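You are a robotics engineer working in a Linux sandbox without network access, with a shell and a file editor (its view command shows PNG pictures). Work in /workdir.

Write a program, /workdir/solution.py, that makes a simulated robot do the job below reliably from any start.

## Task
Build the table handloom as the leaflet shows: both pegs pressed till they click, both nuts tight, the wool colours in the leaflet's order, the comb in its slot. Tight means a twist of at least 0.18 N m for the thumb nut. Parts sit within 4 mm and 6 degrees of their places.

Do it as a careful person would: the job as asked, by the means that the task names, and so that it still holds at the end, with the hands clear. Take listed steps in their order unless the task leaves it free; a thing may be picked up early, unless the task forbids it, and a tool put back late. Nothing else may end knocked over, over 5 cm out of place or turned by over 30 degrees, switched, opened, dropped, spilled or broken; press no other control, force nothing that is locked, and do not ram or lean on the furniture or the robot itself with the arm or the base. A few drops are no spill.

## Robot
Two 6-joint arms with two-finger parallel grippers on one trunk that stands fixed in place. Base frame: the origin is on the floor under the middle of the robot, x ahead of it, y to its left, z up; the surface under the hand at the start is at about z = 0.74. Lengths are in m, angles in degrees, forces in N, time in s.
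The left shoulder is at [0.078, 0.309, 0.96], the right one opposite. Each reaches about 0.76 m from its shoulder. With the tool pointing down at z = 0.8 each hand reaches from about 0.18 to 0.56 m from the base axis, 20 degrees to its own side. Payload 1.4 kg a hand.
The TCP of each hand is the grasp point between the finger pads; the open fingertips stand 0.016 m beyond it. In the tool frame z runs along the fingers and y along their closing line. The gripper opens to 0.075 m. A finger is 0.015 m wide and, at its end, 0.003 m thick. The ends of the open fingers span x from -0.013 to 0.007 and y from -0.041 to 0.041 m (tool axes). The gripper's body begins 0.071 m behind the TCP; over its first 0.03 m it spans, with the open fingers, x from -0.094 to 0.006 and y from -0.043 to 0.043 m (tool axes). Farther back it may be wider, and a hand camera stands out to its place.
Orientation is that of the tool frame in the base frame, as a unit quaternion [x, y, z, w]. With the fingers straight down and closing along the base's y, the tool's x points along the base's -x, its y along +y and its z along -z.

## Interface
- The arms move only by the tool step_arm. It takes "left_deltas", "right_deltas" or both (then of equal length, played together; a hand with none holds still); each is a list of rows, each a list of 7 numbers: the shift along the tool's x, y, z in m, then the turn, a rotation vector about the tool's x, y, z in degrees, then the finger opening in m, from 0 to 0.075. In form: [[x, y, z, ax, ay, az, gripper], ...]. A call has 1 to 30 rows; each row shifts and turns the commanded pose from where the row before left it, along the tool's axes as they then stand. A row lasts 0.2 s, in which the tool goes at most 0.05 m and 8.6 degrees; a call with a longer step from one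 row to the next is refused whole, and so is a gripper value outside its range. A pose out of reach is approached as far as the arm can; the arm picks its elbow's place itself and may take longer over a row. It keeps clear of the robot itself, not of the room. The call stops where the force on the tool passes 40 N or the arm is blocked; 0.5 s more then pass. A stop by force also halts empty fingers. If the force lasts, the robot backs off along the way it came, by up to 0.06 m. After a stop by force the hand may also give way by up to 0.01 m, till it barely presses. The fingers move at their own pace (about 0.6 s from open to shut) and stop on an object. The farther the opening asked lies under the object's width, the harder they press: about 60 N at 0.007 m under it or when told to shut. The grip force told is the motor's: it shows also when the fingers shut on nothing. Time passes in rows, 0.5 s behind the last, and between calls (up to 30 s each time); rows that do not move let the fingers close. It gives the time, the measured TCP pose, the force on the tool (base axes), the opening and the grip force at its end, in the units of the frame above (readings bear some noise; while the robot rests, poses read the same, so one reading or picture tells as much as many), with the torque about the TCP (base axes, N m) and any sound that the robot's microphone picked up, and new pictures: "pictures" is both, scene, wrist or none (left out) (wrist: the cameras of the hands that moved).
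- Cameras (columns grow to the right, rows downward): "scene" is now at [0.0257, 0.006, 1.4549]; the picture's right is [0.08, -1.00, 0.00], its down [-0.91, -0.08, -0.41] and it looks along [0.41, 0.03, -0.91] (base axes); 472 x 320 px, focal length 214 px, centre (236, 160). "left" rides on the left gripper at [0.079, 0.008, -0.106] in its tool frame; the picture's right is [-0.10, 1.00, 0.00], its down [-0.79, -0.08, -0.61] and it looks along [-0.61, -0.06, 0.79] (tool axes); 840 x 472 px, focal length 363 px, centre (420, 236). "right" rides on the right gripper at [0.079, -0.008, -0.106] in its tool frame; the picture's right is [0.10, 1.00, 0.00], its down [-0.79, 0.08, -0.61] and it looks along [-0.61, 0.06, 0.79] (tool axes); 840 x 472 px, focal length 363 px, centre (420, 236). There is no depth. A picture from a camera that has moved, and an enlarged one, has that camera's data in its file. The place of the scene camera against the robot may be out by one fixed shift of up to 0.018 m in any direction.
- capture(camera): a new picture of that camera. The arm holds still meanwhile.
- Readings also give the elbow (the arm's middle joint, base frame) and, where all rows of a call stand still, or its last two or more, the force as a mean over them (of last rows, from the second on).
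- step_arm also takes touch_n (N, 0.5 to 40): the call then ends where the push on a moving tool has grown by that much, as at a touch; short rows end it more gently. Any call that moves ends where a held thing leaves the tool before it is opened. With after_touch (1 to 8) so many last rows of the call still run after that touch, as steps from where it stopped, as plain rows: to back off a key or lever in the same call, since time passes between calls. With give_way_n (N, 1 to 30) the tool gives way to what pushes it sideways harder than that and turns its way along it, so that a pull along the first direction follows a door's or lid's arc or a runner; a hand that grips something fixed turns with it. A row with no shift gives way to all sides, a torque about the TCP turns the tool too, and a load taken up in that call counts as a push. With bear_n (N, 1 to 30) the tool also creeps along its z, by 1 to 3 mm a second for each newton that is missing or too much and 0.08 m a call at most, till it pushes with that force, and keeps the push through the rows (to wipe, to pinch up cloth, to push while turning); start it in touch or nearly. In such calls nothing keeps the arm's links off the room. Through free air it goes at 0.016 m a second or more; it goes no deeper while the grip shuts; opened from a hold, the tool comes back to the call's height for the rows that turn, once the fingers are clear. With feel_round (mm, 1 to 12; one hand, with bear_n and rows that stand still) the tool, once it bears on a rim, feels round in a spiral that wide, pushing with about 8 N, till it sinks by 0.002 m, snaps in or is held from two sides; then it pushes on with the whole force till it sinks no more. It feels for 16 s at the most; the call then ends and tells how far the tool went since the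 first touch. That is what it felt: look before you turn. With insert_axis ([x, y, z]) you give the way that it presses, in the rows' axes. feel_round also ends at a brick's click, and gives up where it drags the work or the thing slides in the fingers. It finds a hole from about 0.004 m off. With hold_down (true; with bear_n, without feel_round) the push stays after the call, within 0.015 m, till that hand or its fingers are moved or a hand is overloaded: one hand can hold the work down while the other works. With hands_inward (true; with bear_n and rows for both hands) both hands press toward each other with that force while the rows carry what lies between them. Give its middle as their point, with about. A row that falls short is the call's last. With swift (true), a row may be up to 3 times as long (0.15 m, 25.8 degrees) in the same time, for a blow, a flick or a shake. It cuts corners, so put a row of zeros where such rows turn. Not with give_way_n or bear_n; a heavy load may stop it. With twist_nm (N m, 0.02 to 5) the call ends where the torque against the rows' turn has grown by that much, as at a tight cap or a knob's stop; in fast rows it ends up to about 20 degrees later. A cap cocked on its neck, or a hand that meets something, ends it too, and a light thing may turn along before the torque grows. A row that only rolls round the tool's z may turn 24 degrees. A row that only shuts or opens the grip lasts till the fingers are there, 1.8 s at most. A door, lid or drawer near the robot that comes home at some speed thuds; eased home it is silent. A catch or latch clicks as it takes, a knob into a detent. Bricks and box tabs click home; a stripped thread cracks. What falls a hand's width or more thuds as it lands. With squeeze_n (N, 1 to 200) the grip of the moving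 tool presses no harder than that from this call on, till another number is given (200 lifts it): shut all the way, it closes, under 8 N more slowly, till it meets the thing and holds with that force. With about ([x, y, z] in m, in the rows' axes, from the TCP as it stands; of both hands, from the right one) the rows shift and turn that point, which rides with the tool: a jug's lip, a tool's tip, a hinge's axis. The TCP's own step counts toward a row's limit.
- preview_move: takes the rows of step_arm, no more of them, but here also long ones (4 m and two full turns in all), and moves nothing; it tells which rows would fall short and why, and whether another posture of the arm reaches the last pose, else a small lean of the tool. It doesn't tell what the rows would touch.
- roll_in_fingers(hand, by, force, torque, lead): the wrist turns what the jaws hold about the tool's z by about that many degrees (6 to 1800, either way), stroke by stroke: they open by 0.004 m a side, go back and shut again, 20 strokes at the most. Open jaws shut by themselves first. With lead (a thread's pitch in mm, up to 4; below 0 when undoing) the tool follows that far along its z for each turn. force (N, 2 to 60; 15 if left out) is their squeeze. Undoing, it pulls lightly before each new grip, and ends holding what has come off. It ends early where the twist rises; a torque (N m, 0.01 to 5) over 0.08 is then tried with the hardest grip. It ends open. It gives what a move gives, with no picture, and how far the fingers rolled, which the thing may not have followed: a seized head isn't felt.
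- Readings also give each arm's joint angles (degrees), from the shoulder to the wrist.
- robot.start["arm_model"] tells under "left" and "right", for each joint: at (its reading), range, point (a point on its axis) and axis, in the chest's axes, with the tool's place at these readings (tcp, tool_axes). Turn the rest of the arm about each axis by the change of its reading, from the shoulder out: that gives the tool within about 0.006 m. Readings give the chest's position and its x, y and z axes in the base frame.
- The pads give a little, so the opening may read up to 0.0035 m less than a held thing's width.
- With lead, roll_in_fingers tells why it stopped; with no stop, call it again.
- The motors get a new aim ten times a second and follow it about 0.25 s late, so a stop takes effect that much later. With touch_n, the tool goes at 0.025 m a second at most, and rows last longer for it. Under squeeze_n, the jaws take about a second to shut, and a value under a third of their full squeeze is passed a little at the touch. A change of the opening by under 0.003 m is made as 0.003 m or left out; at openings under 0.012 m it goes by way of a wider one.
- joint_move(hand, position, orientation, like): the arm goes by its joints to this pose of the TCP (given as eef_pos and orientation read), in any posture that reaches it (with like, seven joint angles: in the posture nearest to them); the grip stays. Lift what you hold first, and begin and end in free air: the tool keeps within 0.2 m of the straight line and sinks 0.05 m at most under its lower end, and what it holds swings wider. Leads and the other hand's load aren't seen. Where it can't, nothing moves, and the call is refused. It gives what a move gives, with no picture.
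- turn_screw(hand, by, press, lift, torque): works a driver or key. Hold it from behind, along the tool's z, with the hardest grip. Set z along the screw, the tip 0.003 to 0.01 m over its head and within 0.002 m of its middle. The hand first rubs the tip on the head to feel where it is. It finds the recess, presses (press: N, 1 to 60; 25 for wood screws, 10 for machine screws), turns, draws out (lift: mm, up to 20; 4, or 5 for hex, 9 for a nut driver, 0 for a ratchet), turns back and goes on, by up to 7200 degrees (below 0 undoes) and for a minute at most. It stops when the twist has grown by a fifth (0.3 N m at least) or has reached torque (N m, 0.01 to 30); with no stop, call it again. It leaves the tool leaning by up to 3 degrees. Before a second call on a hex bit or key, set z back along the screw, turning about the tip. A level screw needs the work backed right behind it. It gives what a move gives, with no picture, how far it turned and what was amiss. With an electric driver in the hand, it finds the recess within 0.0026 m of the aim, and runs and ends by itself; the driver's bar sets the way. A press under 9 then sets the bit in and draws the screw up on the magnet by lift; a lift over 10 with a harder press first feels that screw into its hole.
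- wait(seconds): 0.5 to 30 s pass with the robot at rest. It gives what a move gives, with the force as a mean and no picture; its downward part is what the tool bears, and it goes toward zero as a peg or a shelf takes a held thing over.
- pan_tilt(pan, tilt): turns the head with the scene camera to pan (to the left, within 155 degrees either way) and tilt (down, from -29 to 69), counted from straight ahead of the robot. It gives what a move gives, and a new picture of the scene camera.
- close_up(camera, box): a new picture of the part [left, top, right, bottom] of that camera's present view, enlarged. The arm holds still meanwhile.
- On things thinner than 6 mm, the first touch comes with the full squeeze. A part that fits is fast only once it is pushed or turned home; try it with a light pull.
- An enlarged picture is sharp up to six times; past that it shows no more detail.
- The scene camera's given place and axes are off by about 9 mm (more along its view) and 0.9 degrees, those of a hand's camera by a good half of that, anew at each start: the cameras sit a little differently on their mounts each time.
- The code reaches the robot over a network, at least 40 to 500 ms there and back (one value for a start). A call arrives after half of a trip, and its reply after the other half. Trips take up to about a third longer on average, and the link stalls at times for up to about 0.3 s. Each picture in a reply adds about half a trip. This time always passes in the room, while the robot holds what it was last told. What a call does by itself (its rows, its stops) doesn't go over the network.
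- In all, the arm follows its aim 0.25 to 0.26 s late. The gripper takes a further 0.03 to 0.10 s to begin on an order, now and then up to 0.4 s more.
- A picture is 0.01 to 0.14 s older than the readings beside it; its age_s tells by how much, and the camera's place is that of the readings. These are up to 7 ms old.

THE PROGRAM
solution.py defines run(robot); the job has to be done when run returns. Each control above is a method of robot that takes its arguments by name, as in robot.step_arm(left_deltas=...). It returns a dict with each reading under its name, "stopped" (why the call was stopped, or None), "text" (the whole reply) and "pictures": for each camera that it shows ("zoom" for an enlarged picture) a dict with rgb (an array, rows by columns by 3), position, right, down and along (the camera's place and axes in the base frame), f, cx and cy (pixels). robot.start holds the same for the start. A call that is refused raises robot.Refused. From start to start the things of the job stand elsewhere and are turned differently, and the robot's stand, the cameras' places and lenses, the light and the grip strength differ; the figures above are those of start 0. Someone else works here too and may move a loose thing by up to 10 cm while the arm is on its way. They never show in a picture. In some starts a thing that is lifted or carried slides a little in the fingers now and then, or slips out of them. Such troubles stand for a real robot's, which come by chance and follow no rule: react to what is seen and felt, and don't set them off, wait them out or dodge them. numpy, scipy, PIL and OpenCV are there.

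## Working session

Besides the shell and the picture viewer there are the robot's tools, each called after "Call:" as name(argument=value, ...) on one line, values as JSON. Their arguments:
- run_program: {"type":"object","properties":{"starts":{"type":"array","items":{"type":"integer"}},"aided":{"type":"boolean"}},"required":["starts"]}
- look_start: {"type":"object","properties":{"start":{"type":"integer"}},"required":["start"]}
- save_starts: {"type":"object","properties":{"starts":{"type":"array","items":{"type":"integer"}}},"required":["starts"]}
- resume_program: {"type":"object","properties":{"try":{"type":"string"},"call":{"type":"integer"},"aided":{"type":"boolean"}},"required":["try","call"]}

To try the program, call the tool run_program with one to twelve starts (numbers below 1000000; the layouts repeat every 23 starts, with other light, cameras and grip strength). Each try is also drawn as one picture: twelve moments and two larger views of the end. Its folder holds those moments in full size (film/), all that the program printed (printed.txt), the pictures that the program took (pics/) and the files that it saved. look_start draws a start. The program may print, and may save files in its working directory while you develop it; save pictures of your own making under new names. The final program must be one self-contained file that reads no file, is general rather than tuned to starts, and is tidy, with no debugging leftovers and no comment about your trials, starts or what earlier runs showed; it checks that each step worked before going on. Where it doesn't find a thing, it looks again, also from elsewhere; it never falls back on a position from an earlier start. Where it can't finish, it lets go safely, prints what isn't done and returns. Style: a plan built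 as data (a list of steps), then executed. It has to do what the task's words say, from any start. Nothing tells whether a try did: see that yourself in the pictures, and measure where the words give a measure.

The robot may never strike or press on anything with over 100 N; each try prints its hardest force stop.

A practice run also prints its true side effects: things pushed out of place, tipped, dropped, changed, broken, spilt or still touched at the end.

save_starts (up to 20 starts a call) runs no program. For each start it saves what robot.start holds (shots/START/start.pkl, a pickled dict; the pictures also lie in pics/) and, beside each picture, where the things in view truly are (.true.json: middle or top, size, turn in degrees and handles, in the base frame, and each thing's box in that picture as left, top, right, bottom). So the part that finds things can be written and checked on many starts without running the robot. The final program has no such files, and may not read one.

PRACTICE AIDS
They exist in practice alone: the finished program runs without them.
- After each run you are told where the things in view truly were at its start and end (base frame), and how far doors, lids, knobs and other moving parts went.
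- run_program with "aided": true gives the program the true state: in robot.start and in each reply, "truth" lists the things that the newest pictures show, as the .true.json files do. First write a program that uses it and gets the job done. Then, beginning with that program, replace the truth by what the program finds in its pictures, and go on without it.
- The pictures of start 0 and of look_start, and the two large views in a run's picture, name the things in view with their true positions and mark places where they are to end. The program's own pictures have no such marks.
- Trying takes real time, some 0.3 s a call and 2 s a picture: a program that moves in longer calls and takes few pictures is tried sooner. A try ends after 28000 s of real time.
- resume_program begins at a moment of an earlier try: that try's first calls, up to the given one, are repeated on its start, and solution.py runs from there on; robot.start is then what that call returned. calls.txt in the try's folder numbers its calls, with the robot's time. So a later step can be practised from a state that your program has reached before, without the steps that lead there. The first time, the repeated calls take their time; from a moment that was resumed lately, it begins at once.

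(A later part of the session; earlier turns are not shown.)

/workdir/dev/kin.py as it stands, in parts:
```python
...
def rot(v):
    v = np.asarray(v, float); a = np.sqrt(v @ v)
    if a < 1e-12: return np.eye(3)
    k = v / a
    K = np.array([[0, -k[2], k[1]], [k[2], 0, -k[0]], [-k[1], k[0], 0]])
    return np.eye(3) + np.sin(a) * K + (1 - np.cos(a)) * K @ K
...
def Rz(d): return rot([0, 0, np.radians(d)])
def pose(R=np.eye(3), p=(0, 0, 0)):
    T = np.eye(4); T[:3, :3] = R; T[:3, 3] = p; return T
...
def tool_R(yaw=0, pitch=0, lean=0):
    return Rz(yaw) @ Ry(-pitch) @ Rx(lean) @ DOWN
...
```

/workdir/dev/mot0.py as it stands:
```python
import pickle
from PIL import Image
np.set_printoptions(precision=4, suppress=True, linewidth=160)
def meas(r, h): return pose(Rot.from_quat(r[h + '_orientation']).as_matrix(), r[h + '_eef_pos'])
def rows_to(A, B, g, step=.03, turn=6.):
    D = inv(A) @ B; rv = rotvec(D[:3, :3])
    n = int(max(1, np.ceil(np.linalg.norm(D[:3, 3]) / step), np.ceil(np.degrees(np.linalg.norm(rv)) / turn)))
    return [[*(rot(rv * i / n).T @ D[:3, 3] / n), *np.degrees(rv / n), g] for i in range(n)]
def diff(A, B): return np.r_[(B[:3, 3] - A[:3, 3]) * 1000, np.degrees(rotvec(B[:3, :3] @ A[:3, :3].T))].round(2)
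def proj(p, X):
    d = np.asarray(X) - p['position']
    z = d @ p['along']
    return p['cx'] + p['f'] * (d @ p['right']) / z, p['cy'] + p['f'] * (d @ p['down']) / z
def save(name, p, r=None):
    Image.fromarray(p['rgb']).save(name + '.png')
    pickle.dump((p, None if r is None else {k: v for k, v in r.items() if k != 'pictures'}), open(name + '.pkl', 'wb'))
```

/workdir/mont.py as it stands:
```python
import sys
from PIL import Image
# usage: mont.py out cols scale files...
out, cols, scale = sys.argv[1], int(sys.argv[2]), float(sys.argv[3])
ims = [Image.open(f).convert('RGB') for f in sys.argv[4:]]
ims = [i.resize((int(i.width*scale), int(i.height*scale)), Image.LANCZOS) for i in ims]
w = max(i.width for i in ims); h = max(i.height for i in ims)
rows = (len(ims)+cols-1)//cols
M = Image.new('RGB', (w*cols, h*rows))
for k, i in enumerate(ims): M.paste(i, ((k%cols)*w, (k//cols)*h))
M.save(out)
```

View /workdir/v/a.png

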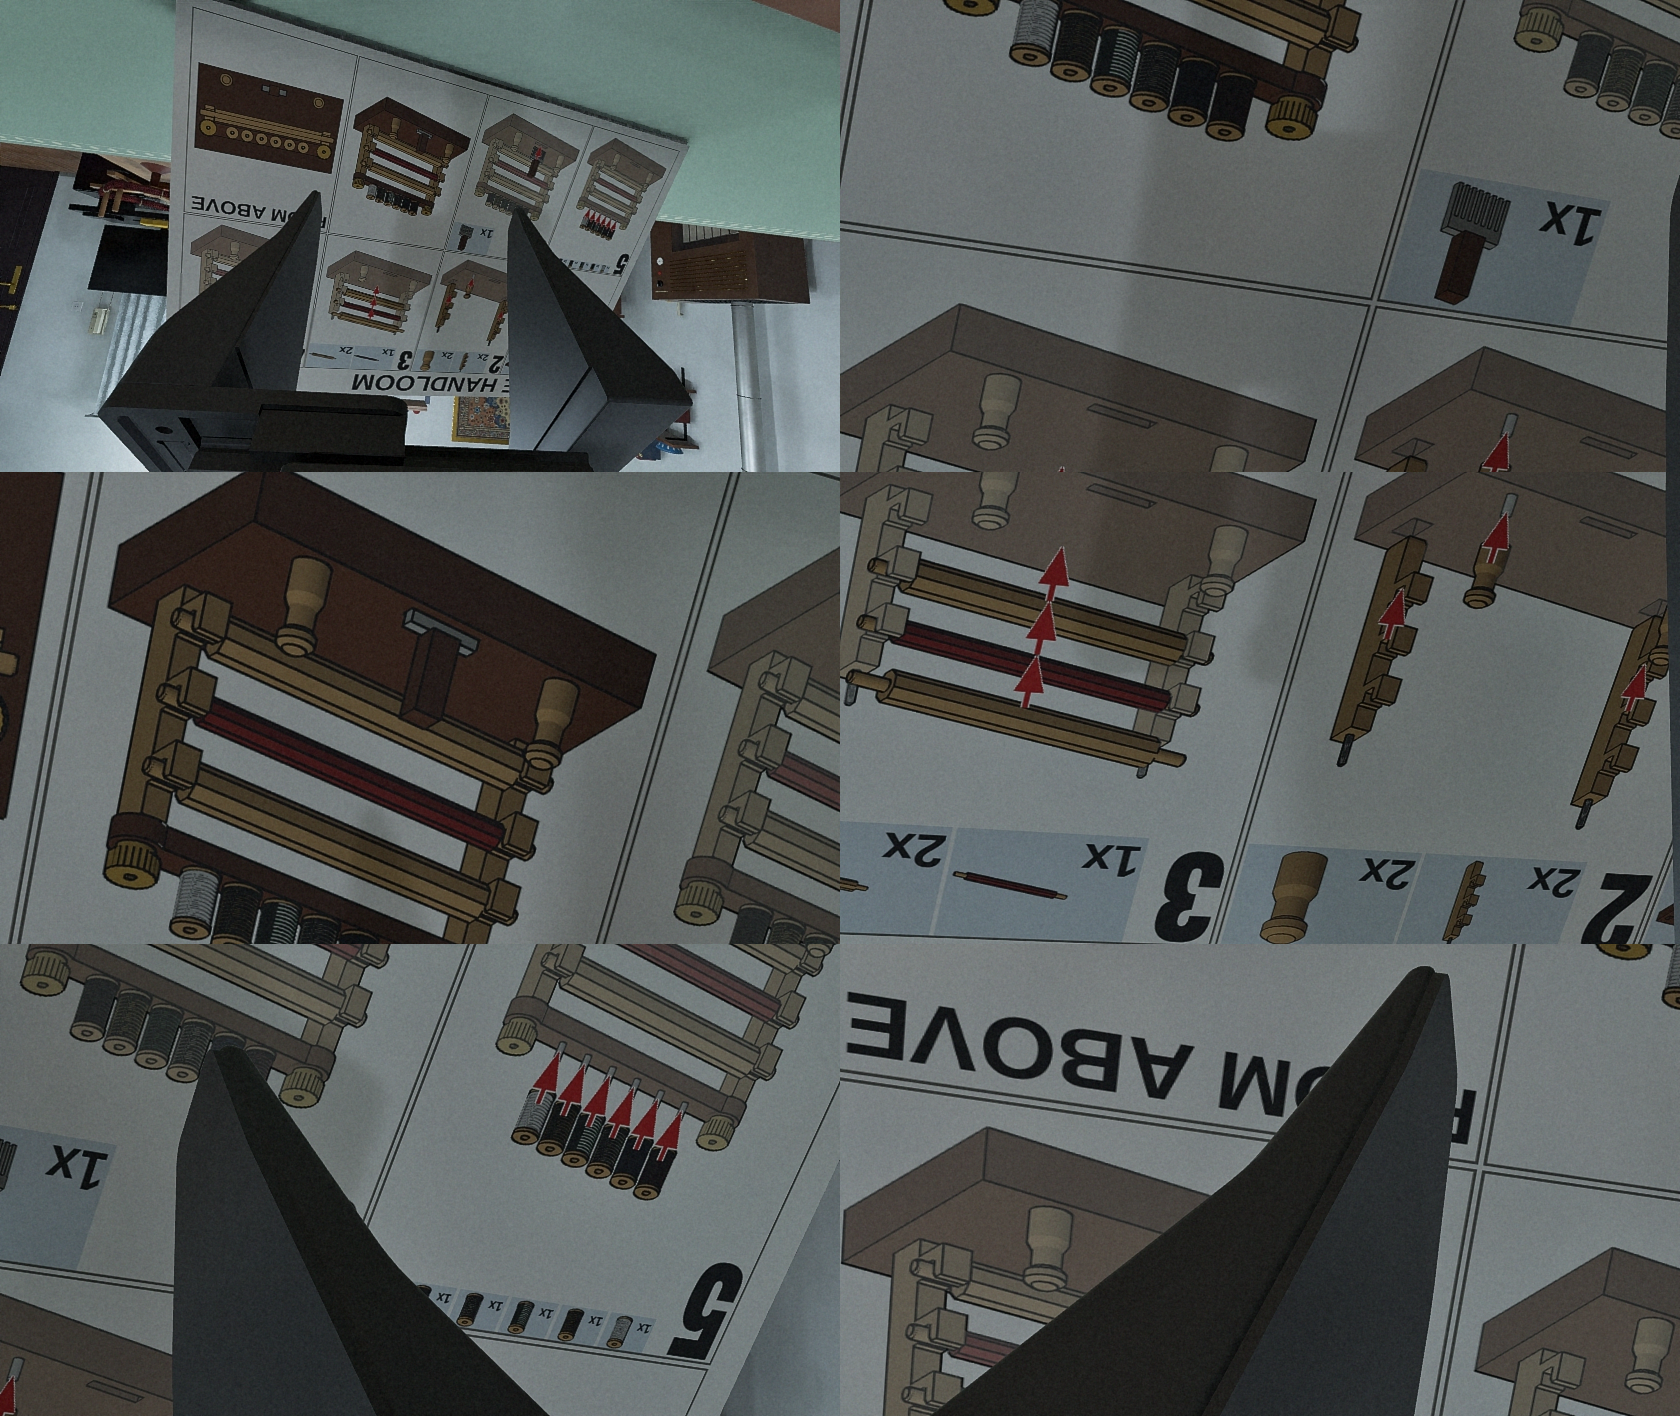

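```bash
cd /workdir; python3 - <<'EOF'
import sys; sys.path.insert(0,'dev')
import numpy as np, pickle, cv2
from PIL import Image
p,r=pickle.load(open('runs/004_start0/z0.pkl','rb'))
a=p['rgb'][0:150,150:430].astype(float)
bg=np.median(p['rgb'][160:200,100:200].reshape(-1,3),0); print(bg)
a=(a/bg)
a=cv2.GaussianBlur(a,(0,0),1.0)
b=np.clip(a,0,1)**.6*255
Image.fromarray(cv2.resize(b,None,fx=5,fy=5,interpolation=cv2.INTER_CUBIC).clip(0,255).astype('uint8')[::-1,::-1]).save('v/a.png')
print(r['truth'] if 'truth' in r else '')
EOF
```

```text
[107. 113. 114.]
[{'name': 'loom base', 'centre': [0.548, 0.055, 0.767], 'size': [0.264, 0.156, 0.054], 'yaw': -99.0, 'tilt': 0, 'foot_top_z': [0.74, 0.794]}, {'name': 'warp beam', 'centre': [0.501, -0.165, 0.757], 'size': [0.252, 0.023, 0.023], 'yaw': -1.0, 'tilt': 0, 'foot_top_z': [0.746, 0.769]}, {'name': 'red heddle rod', 'centre': [0.501, -0.212, 0.754], 'size': [0.252, 0.016, 0.016], 'yaw': -1.0, 'tilt': 0, 'foot_top_z': [0.746, 0.762]}, {'name': 'warp beam', 'centre': [0.5, -0.258, 0.757], 'size': [0.252, 0.023, 0.023], 'yaw': -1.0, 'tilt': 0, 'foot_top_z': [0.746, 0.769]}, {'name': 'loom upright', 'centre': [0.547, 0.465, 0.754], 'size': [0.016, 0.057, 0.192], 'yaw': -93.0, 'tilt': 90, 'foot_top_z': [0.746, 0.762]}, {'name': 'loom upright', 'centre': [0.537, 0.377, 0.754], 'size': [0.016, 0.057, 0.192], 'yaw': -93.0, 'tilt': 90, 'foot_top_z': [0.746, 0.762]}, {'name': 'bobbin rail', 'centre': [0.489, 0.286, 0.766], 'size': [0.252, 0.03, 0.04], 'yaw': -7.0, 'tilt': 0, 'foot_top_z': [0.746, 0.786]}, {'name': 'red wool bobbin', 'centre': [0.604, -0.314, 0.764], 'size': [0.023, 0.023, 0.036], 'yaw': -91.0, 'tilt': 0, 'foot_top_z': [0.746, 0.782]}, {'name': 'blue wool bobbin', 'centre': [0.444, -0.311, 0.764], 'size': [0.023, 0.023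, 0.036], 'yaw': -91.0, 'tilt': 0, 'foot_top_z': [0.746, 0.782]}, {'name': 'cream wool bobbin', 'centre': [0.523, -0.373, 0.764], 'size': [0.023, 0.023, 0.036], 'yaw': -91.0, 'tilt': 0, 'foot_top_z': [0.746, 0.782]}, {'name': 'green wool bobbin', 'centre': [0.603, -0.374, 0.764], 'size': [0.023, 0.023, 0.036], 'yaw': -91.0, 'tilt': 0, 'foot_top_z': [0.746, 0.782]}, {'name': 'yellow wool bobbin', 'centre': [0.443, -0.372, 0.764], 'size': [0.023, 0.023, 0.036], 'yaw': -91.0, 'tilt': 0, 'foot_top_z': [0.746, 0.782]}, {'name': 'black wool bobbin', 'centre': [0.524, -0.312, 0.764], 'size': [0.023, 0.023, 0.036], 'yaw': -91.0, 'tilt': 0, 'foot_top_z': [0.746, 0.782]}, {'name': 'small beating comb', 'centre': [0.371, 0.392, 0.755], 'size': [0.044, 0.018, 0.085], 'yaw': 173.0, 'tilt': 90, 'foot_top_z': [0.746, 0.764]}, {'name': 'warping peg', 'centre': [0.364, -0.31, 0.77], 'size': [0.022, 0.022, 0.049], 'yaw': -91.0, 'tilt': 0, 'foot_top_z': [0.746, 0.795]}, {'name': 'thumb nut', 'centre': [0.369, 0.496, 0.755], 'size': [0.029, 0.029, 0.018], 'yaw': -97.0, 'tilt': 0, 'foot_top_z': [0.746, 0.764]}]
```

View /workdir/v/a.png

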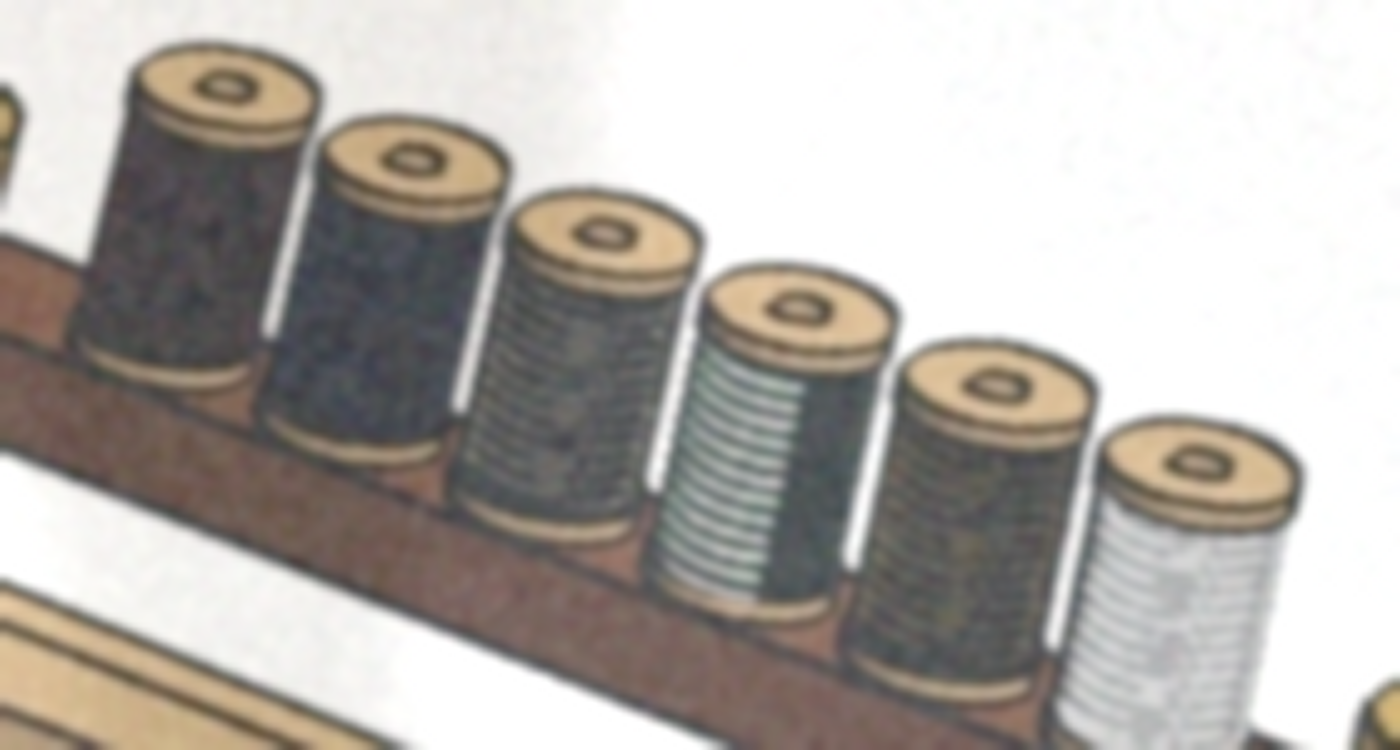

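```bash
cd /workdir; cat >> dev/mot0.py <<'EOF'
class A:
    def __init__(s, robot, h):
        s.robot, s.h = robot, h; s.r = robot.start; s.C = meas(s.r, h); s.g = .075
    def go(s, T, g=None, step=.03, turn=6., **kw):
        if g is not None: s.g = g
        rows = rows_to(s.C, T, s.g, step, turn)
        for i in range(0, len(rows), 30):
            s.r = s.robot.step_arm(**{s.h + '_deltas': rows[i:i + 30]}, **kw)
        s.C = T
        return s.r
    def shot(s, name, box=None):
        r = s.robot.capture(camera=s.h) if box is None else s.robot.close_up(camera=s.h, box=[int(b) for b in box])
        p = list(r['pictures'].values())[0]
        save(name, p, {**s.r, 'truth': r.get('truth')}); return p
    def zoom(s, name, p, X, w):
        u, v = proj(p, X); h = w * 472 / 840
        u = np.clip(u, w, 840 - w); v = np.clip(v, h, 472 - h)
        return s.shot(name, [u - w, v - h, u + w, v + h])
EOF
cat > dev/e2.py <<'EOF'
def run(robot):
    L, R = A(robot, 'left'), A(robot, 'right')
    r = robot.pan_tilt(pan=0, tilt=58); p = r['pictures']['scene']; save('s0', p, r)
    for k, X in enumerate([[.548, .055, .77], [.54, .42, .75], [.49, .3, .75], [.38, .42, .75], [.5, -.22, .75], [.52, -.33, .76], [.39, -.33, .76]]):
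        u, v = proj(p, X)
        r = robot.close_up(camera='scene', box=[int(u - 42), int(v - 28.5), int(u + 42), int(v + 28.5)]); save(f's{k+1}', r['pictures']['zoom'], r)
    L.go(pose(tool_R(0, 5), [.55, .40, .86])); p = L.shot('l0'); L.zoom('l0z', p, [.54, .40, .76], 200)
    L.go(pose(tool_R(0, 0), [.40, .44, .84])); p = L.shot('l1'); L.zoom('l1z', p, [.38, .44, .76], 160)
    L.go(pose(tool_R(0, 0), [.40, .44, .86]))
    L.go(pose(tool_R(-70, 0), [.50, .29, .87])); p = L.shot('l2'); L.zoom('l2z', p, [.49, .286, .76], 250)
    L.go(pose(tool_R(-60, 25), [.49, .29, .85])); p = L.shot('l3'); L.zoom('l3z', p, [.49, .286, .76], 250)
    L.go(pose(tool_R(60, 15), [.54, .40, .84])); p = L.shot('l4'); L.zoom('l4z', p, [.54, .40, .76], 220)
    L.go(pose(tool_R(-10, 15), [.55, .08, .88])); p = L.shot('l5'); L.zoom('l5z', p, [.55, .06, .77], 280)
    L.go(pose(tool_R(-10, 30), [.5, .08, .86])); p = L.shot('l6'); L.zoom('l6z', p, [.49, .06, .77], 220)
    L.go(pose(tool_R(0, 0), [.3, .43, .95]))
    R.go(pose(tool_R(0, 0), [.40, -.32, .87])); p = R.shot('r0'); R.zoom('r0z', p, [.39, -.32, .77], 160)
    R.go(pose(tool_R(0, 35), [.42, -.34, .84])); p = R.shot('r1'); R.zoom('r1z', p, [.38, -.34, .77], 160)
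    R.go(pose(tool_R(0, 10), [.42, -.22, .88]))
    R.go(pose(tool_R(70, 0), [.5, -.2, .87])); p = R.shot('r2'); R.zoom('r2z', p, [.5, -.21, .76], 270)
EOF
cat dev/kin.py dev/mot0.py dev/e2.py > solution.py
```

```text
(no output)
```

Call:
run_program(starts=[0], aided=true)

```text
start 0: the program ran to its end; ended at 48 s after 41 calls; force stops 0; side effects: none; picture: runs/005_start0/film.png
truly, at the start (base frame, m): loom base middle [0.548, 0.055, 0.767], turned -99.0 degrees; warp beam middle [0.501, -0.165, 0.757], turned -1.0 degrees; red heddle rod middle [0.501, -0.212, 0.754], turned -1.0 degrees; warp beam middle [0.5, -0.258, 0.757], turned -1.0 degrees; loom upright middle [0.547, 0.465, 0.754], turned -93.0 degrees; loom upright middle [0.537, 0.377, 0.754], turned -93.0 degrees; bobbin rail middle [0.489, 0.286, 0.766], turned -7.0 degrees; red wool bobbin middle [0.604, -0.314, 0.764], turned -91.0 degrees; blue wool bobbin middle [0.444, -0.311, 0.764], turned -91.0 degrees; cream wool bobbin middle [0.523, -0.373, 0.764], turned -91.0 degrees; green wool bobbin middle [0.603, -0.374, 0.764], turned -91.0 degrees; yellow wool bobbin middle [0.443, -0.372, 0.764], turned -91.0 degrees; black wool bobbin middle [0.524, -0.312, 0.764], turned -91.0 degrees; small beating comb middle [0.371, 0.392, 0.755], turned 173.0 degrees; warping peg middle [0.364, -0.31, 0.77], turned -91.0 degrees; thumb nut middle [0.369, 0.496, 0.755], turned -97.0 degrees
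truly, at the end (base frame, m): loom base middle [0.548, 0.055, 0.767], turned -99.0 degrees; warp beam middle [0.501, -0.165, 0.757], turned -1.0 degrees; red heddle rod middle [0.501, -0.212, 0.754], turned -1.0 degrees; warp beam middle [0.5, -0.258, 0.757], turned -1.0 degrees; loom upright middle [0.547, 0.465, 0.754], turned -93.0 degrees; loom upright middle [0.537, 0.377, 0.754], turned -93.0 degrees; bobbin rail middle [0.489, 0.286, 0.766], turned -7.0 degrees; red wool bobbin middle [0.604, -0.314, 0.764], turned -91.0 degrees; blue wool bobbin middle [0.444, -0.311, 0.764], turned -91.0 degrees; green wool bobbin middle [0.603, -0.374, 0.764], turned -91.0 degrees; yellow wool bobbin middle [0.443, -0.372, 0.764], turned -91.0 degrees; black wool bobbin middle [0.524, -0.312, 0.764], turned -91.0 degrees; small beating comb middle [0.371, 0.392, 0.755], turned 173.0 degrees; warping peg middle [0.364, -0.31, 0.77], turned -91.0 degrees; thumb nut middle [0.369, 0.496, 0.755], turned -97.0 degrees; warping peg middle [0.363, -0.37, 0.77], turned -91.0 degrees
```

```bash
cd /workdir; R=runs/005_start0; python3 mont.py v/a.png 2 1 $R/l0z.png $R/l1z.png $R/l2z.png $R/l3z.png $R/l4z.png $R/l5z.png; python3 mont.py v/b.png 2 1 $R/l6z.png $R/r0z.png $R/r1z.png $R/r2z.png $R/l1.png $R/l5.png
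```

```text
(no output)
```

View /workdir/v/a.png

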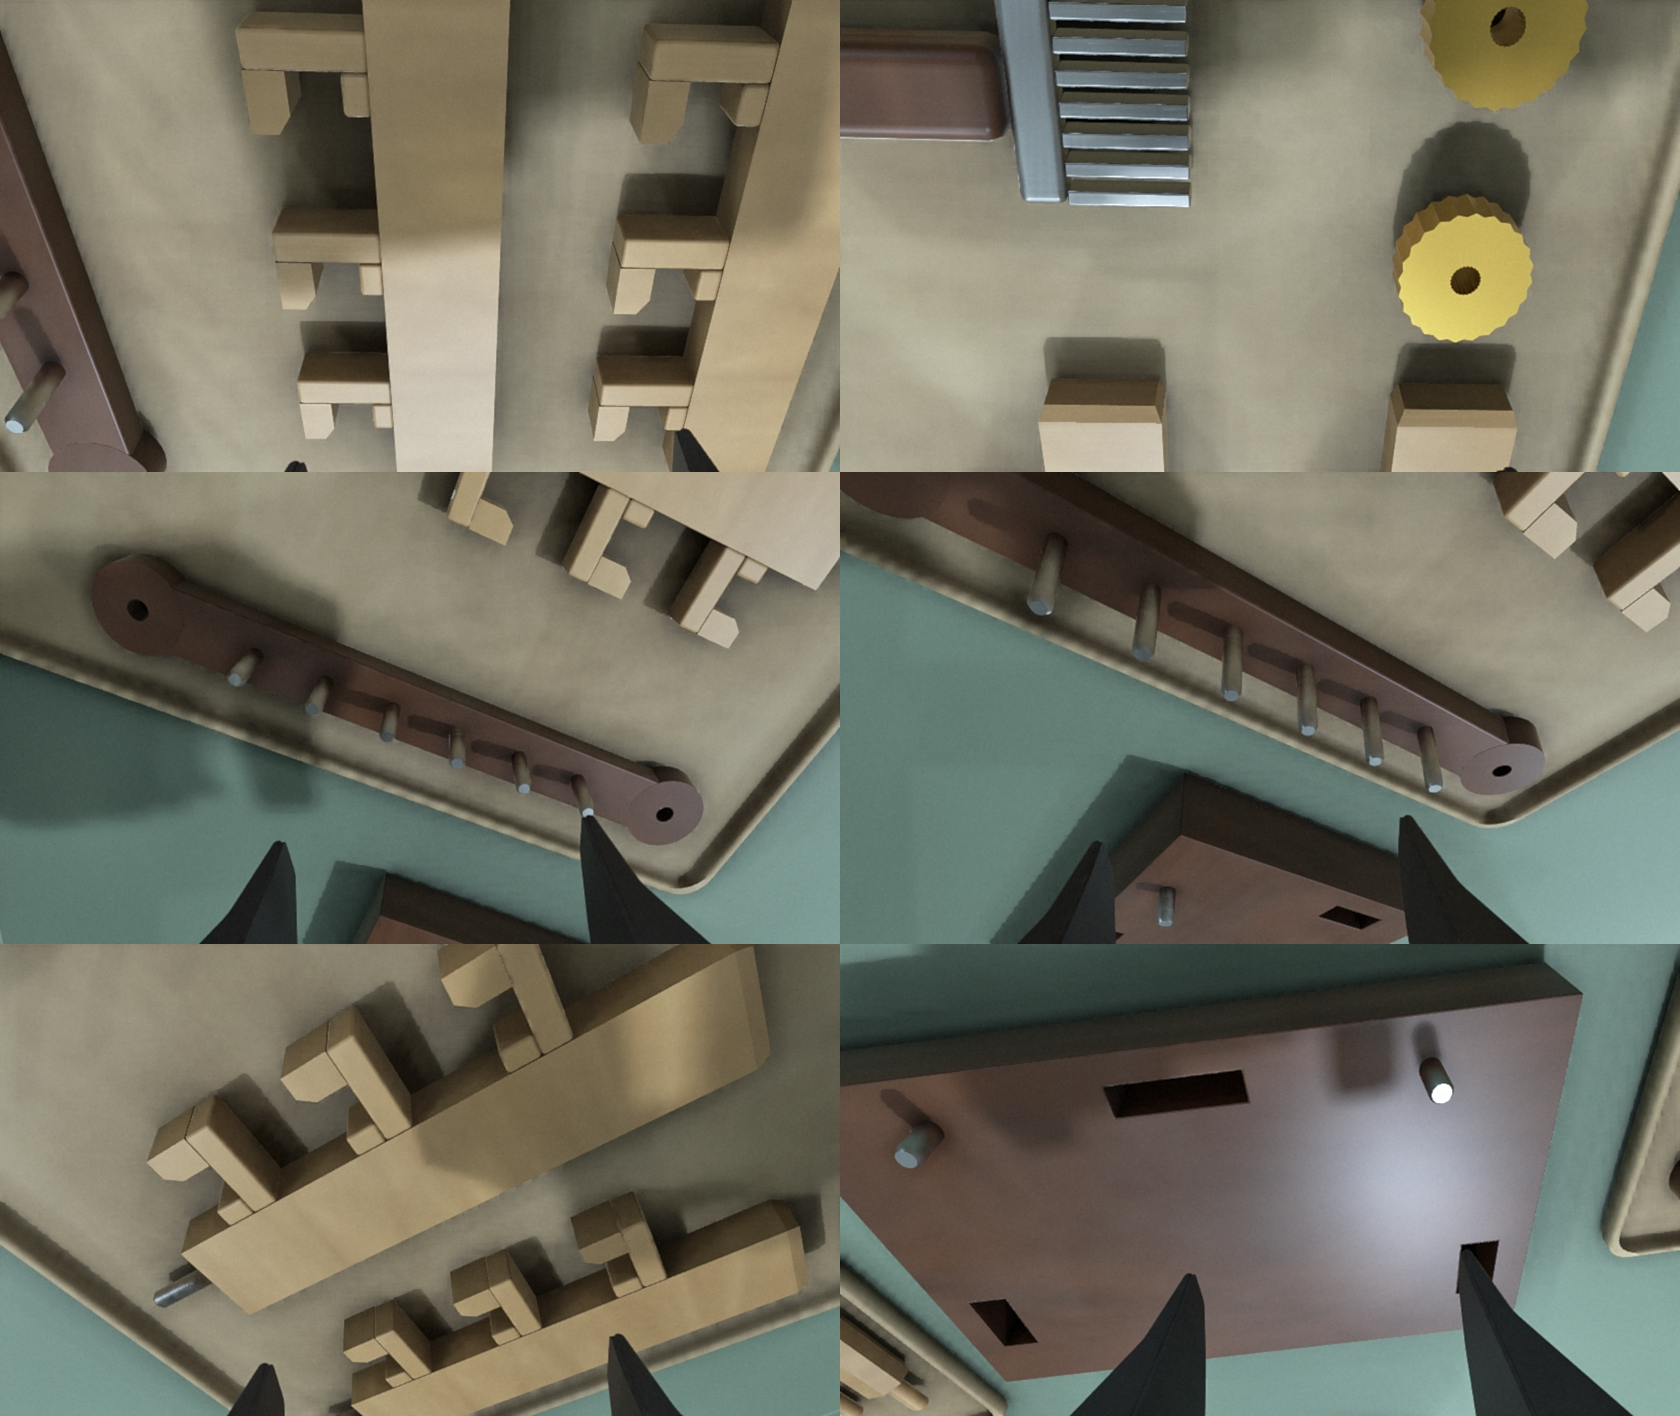

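View /workdir/v/b.png

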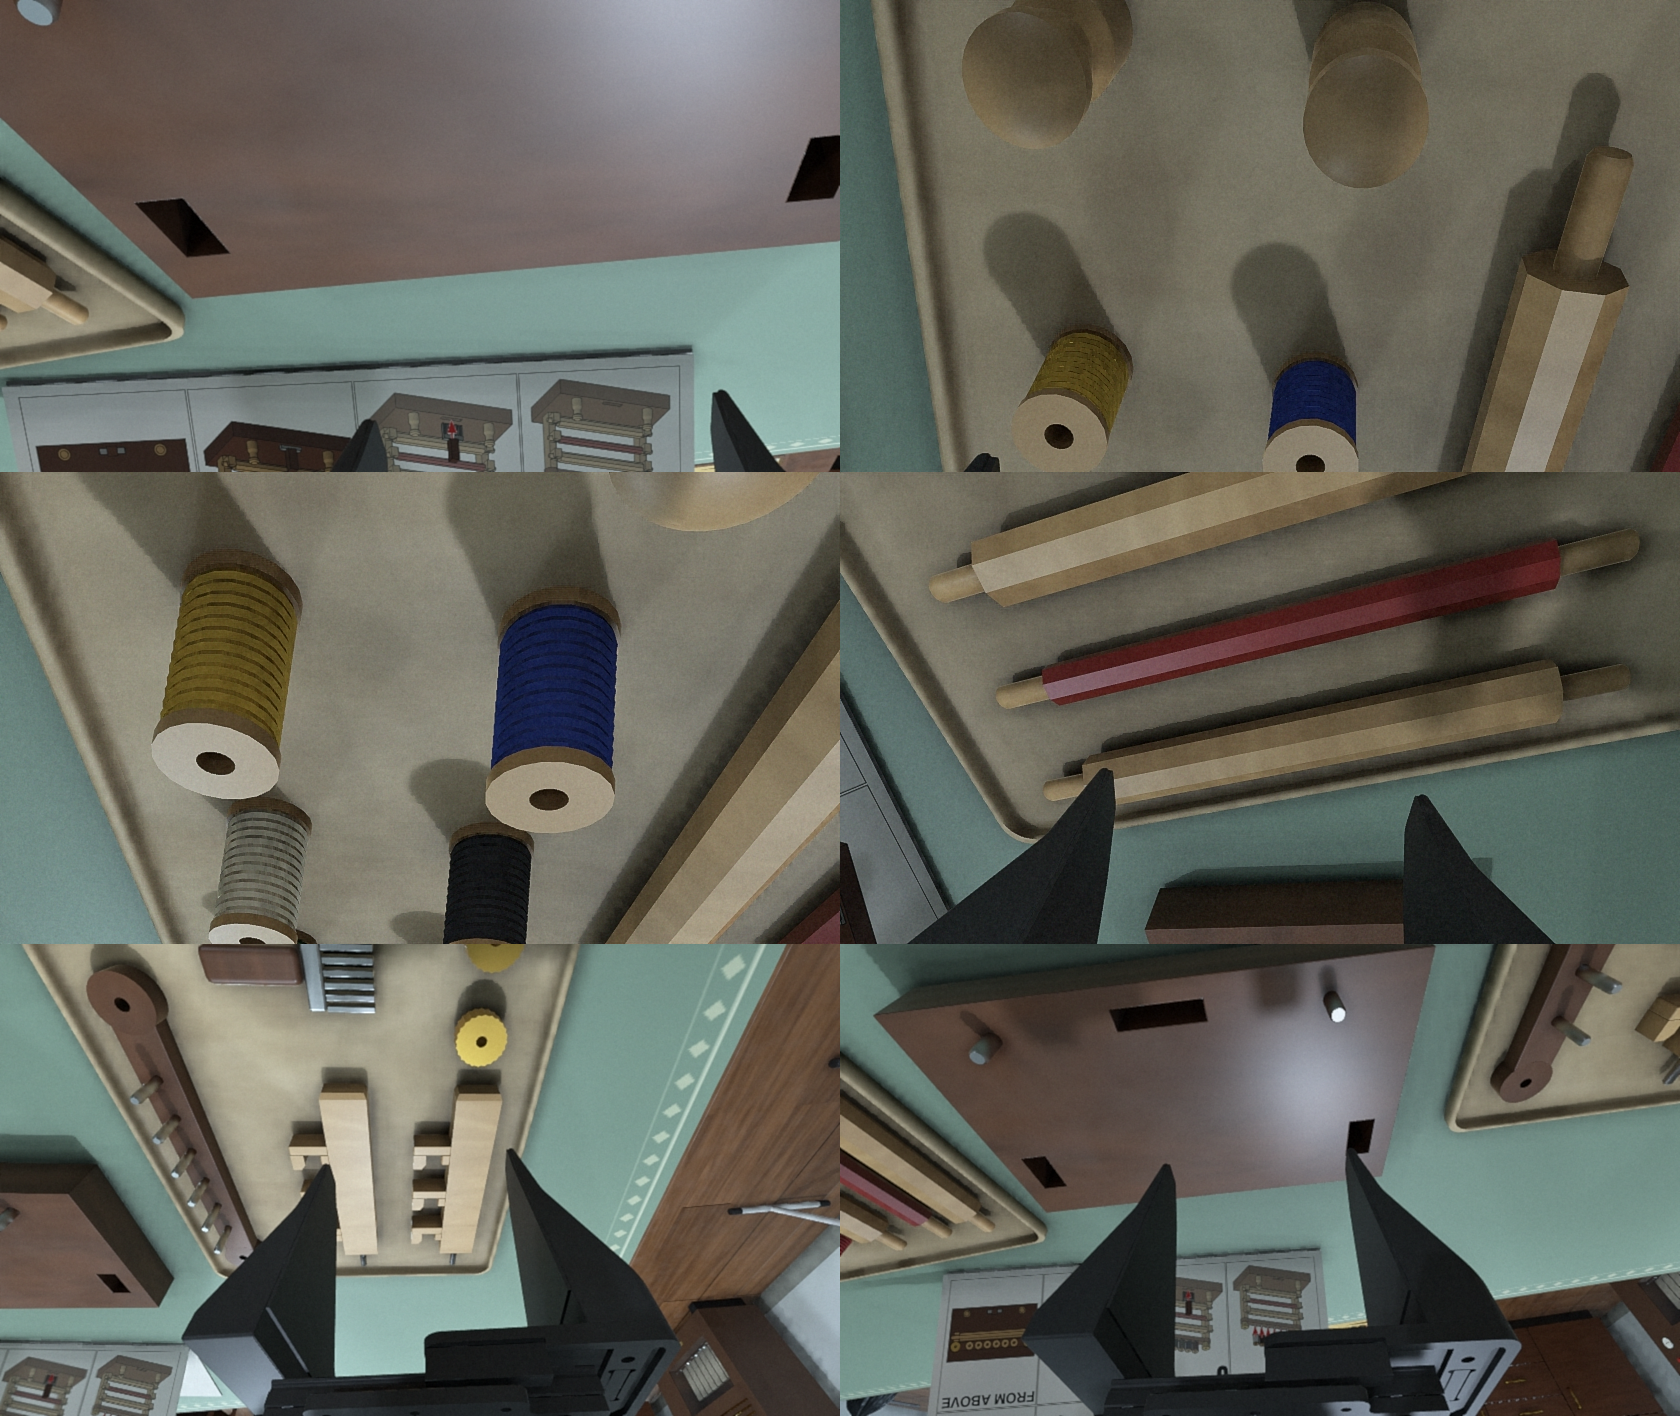

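```bash
cd /workdir; R=runs/005_start0; python3 mont.py v/a.png 2 2 $R/s1.png $R/s2.png $R/s4.png $R/s7.png
```

```text
(no output)
```

View /workdir/v/a.png

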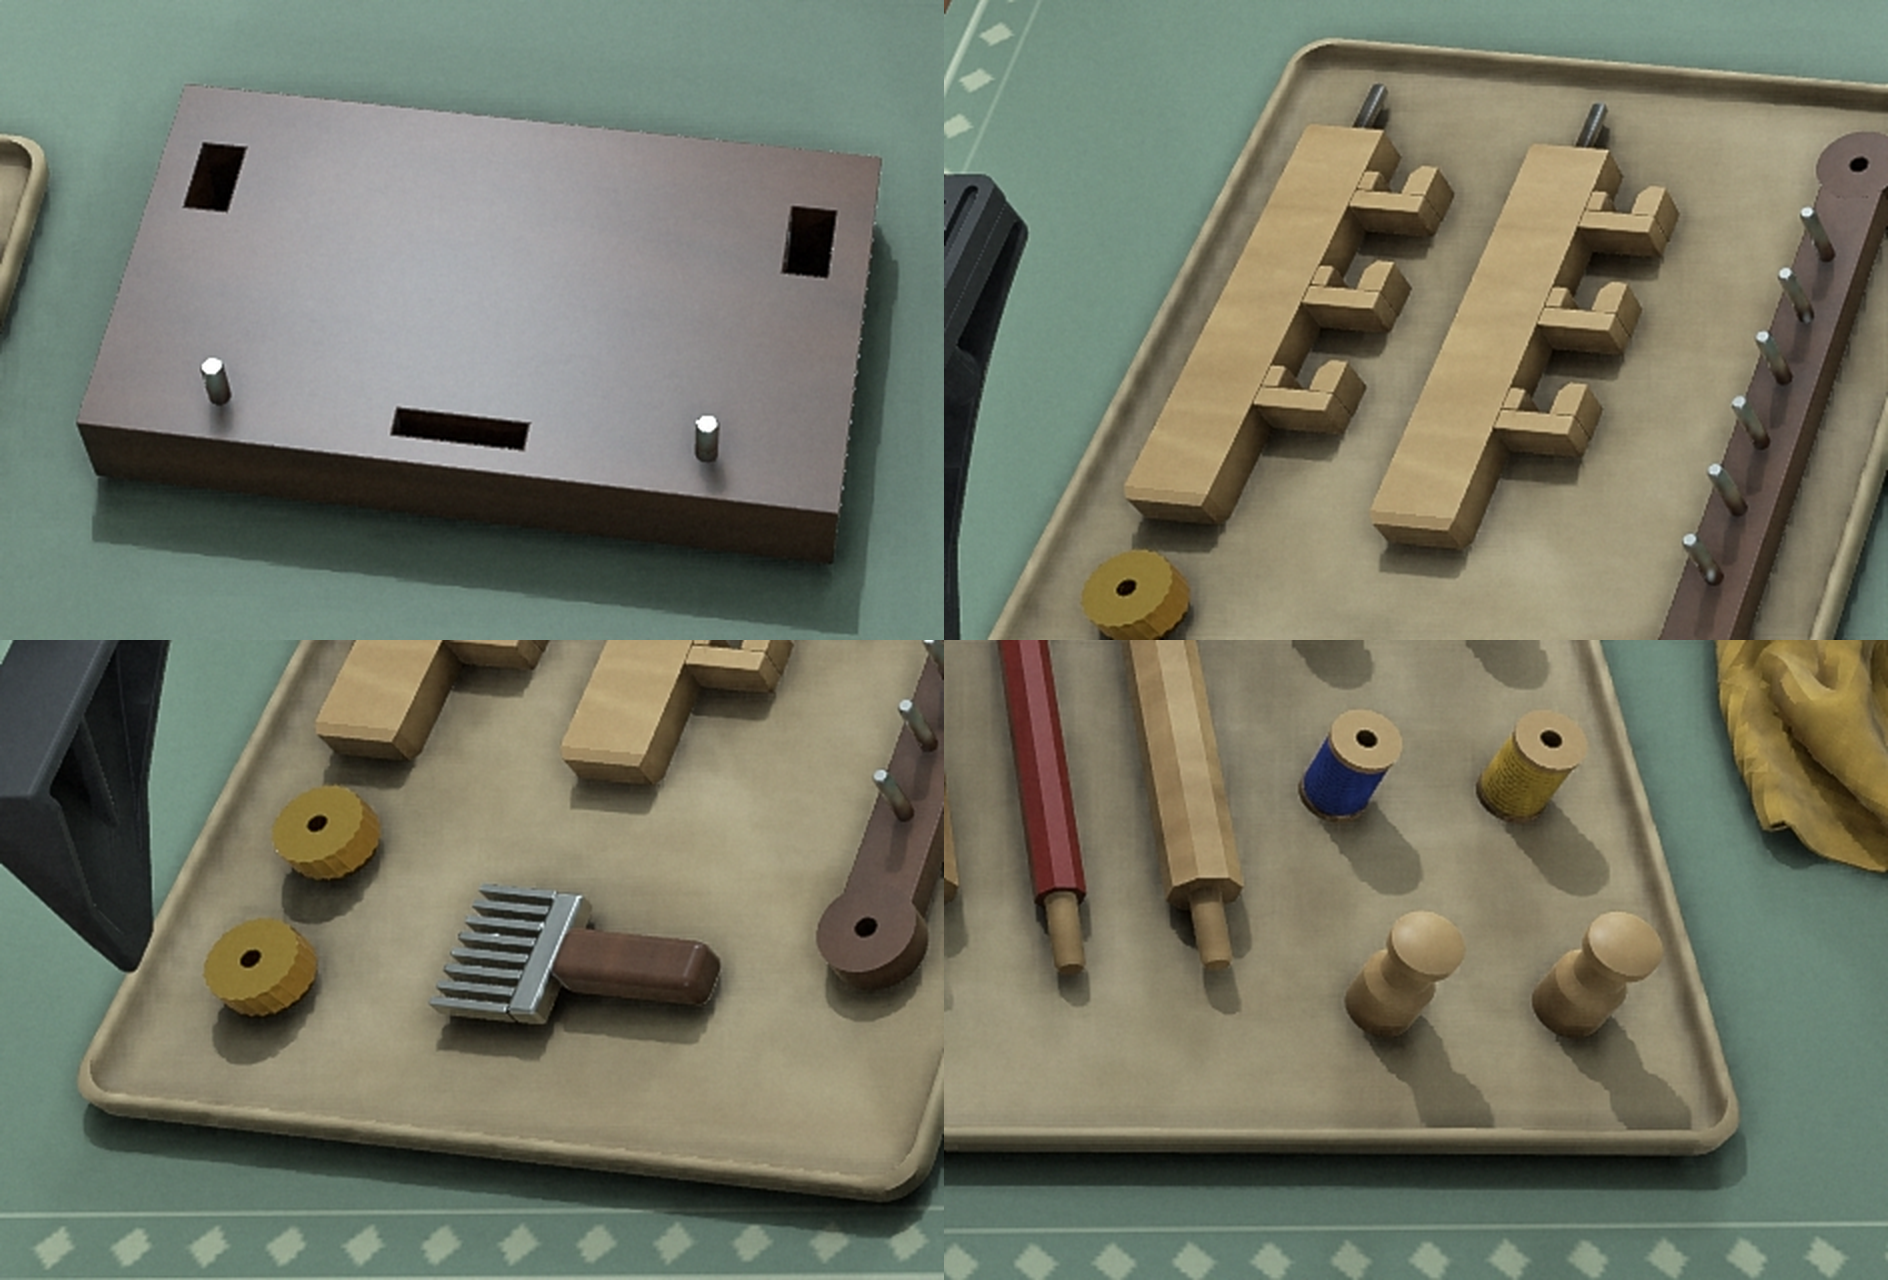

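```bash
cd /workdir; cat > dev/m1.py <<'EOF'
import sys; sys.path.insert(0,'dev')
from kin import *
import pickle
from scipy.optimize import least_squares
np.set_printoptions(precision=1,suppress=True,linewidth=150)
def load(n): return pickle.load(open(f'runs/005_start0/{n}.pkl','rb'))[0]
def camT(p): return pose(Rot.from_matrix(np.array([p['right'],p['down'],p['along']]).T).as_matrix(),p['position'])
def pr(p,T,X):
    d=(np.array(X)-T[:3,3])@T[:3,:3]; return np.c_[p['cx']+p['f']*d[:,0]/d[:,2],p['cy']+p['f']*d[:,1]/d[:,2]]
def bp(p,T,uv,z):
    uv=np.array(uv,float); d=np.c_[(uv[:,0]-p['cx'])/p['f'],(uv[:,1]-p['cy'])/p['f'],np.ones(len(uv))]@T[:3,:3].T
    return T[:3,3]+d*((z-T[2,3])/d[:,2])[:,None]
p=load('s1'); T0=camT(p)
# base frame: x to the back, y to the left
B=pose(Rz(-9),[.548,.055,.74])
uv=np.array([[184,85],[881,157],[839,515],[78,423],[99,475],[833,563]])/2
def f(x):
    T=T0@pose(rot(x[:3]),x[3:6]); h=x[6]
    X=np.array([[.078,.132,h],[.078,-.132,h],[-.078,-.132,h],[-.078,.132,h],[-.078,.132,0],[-.078,-.132,0]])@B[:3,:3].T+B[:3,3]
    return np.r_[(pr(p,T,X)-uv).ravel(),x[:3]/.015,x[3:6]/.01]
s=least_squares(f,[0]*6+[.03]); x=s.x; print(x*1000,s.fun)
T=T0@pose(rot(x[:3]),x[3:6]); h=x[6]
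def loc(P,F): return ((P-F[:3,3])@F[:3,:3])*1000
print('mortL',loc(bp(p,T,np.array([[202,143],[247,145],[229,212],[184,209]])/2,.74+h),B))
print('mortR',loc(bp(p,T,np.array([[791,206],[837,210],[828,278],[781,273]])/2,.74+h),B))
print('slot',loc(bp(p,T,np.array([[396,407],[531,423],[526,451],[390,435]])/2,.74+h),B))
print('pins',loc(bp(p,T,np.array([[211,366],[707,424]])/2,.794),B))
p=load('s2')
U=pose(Rz(-3),[.537,.377,.746])
def o(a,dx=944,dy=0): return (np.array(a)-[dx,dy])/2
print('post',loc(bp(p,T,o([[1531,145],[1608,149],[1458,517],[1375,512]]),.762),U))
print('foot',loc(bp(p,T,o([[1449,530],[1373,525]]),.760),U))
print('stud',loc(bp(p,T,o([[1600,107]]),.754),U))
print('hooks',loc(bp(p,T,o([[1505,407],[1497,426],[1568,431],[1576,413],[1586,385],[1554,410],[1538,322],[1608,327],[1581,221],[1650,226],[1523,409],[1529,391]]),.762),U))
L=pose(Rz(-7),[.489,.286,.746])
print('pins',loc(bp(p,T,o([[1807,213],[1785,273],[1762,336],[1738,401],[1715,469],[1690,539]]),.786),L))
print('hole',loc(bp(p,T,o([[1858,163]]),.762),L))
p=load('s4')
print('hole',loc(bp(p,T,o([[866,927]],0,640),.762),L))
print('nuts',bp(p,T,o([[250,959],[317,823]],0,640),.764)*1000)
C=pose(Rz(-7),[.371,.392,.746])
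print('comb',loc(bp(p,T,o([[483,884],[431,1001],[557,892],[510,1007],[583,895],[538,1010]],0,640),.759),C))
print('handle',loc(bp(p,T,o([[572,929],[705,941],[690,988],[553,975]],0,640),.764),C))
EOF
python3 dev/m1.py
```

```text
[-8.  -1.6 17.5 -5.3  6.1 -5.3 33.1] [ 1.  -0.6 -0.1  0.1 -0.  -0.4  0.1  0.6 -0.9  0.1 -0.1  0.2 -0.5 -0.1  1.2 -0.5  0.6 -0.5]
mortL [[ 50.5 119.1  33.1]
 [ 51.9 102.2  33.1]
 [ 20.  101.6  33.1]
 [ 19.2 118.3  33.1]]
mortR [[  50.7 -101.6   33.1]
 [  51.1 -118.4   33.1]
 [  20.  -118.3   33.1]
 [  19.9 -101.4   33.1]]
slot [[-55.8  24.4  33.1]
 [-56.  -23.2  33.1]
 [-67.5 -23.4  33.1]
 [-67.5  24.2  33.1]]
pins [[-61.5  85.4  54. ]
 [-61.8 -84.8  54. ]]
post [[ 70.   23.2  16. ]
 [ 69.   -6.3  16. ]
 [-90.8   5.2  16. ]
 [-89.8  34.2  16. ]]
foot [[-94.8   8.   14. ]
 [-93.8  34.6  14. ]]
stud [[95.6  6.4  8. ]]
hooks [[-46.2   1.2  16. ]
 [-54.    1.9  16. ]
 [-55.3 -23.5  16. ]
 [-47.8 -24.4  16. ]
 [-36.1 -24.9  16. ]
 [-46.8 -16.3  16. ]
 [ -9.9  -0.8  16. ]
 [-11.3 -26.5  16. ]
 [ 35.3  -4.7  16. ]
 [ 33.8 -30.8  16. ]
 [-46.8  -5.3  16. ]
 [-39.3  -5.4  16. ]]
pins [[ 67.    0.2  40. ]
 [ 40.5   0.6  40. ]
 [ 13.7   1.1  40. ]
 [-13.1   1.6  40. ]
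 [-40.1   1.4  40. ]
 [-67.    1.7  40. ]]
hole [[108.9  -0.6  16. ]]
hole [[-110.5    1.3   16. ]]
nuts [[370.5 497.8 764. ]
 [420.3 491.1 764. ]]
comb [[ 22.9  43.3  13. ]
 [-19.5  43.8  13. ]
 [ 22.6  17.7  13. ]
 [-18.9  17.5  13. ]
 [ 22.4   8.7  13. ]
 [-19.    8.1  13. ]]
handle [[  7.9   4.7  18. ]
 [  8.3 -40.   18. ]
 [ -8.3 -40.8  18. ]
 [ -8.6   4.8  18. ]]
```

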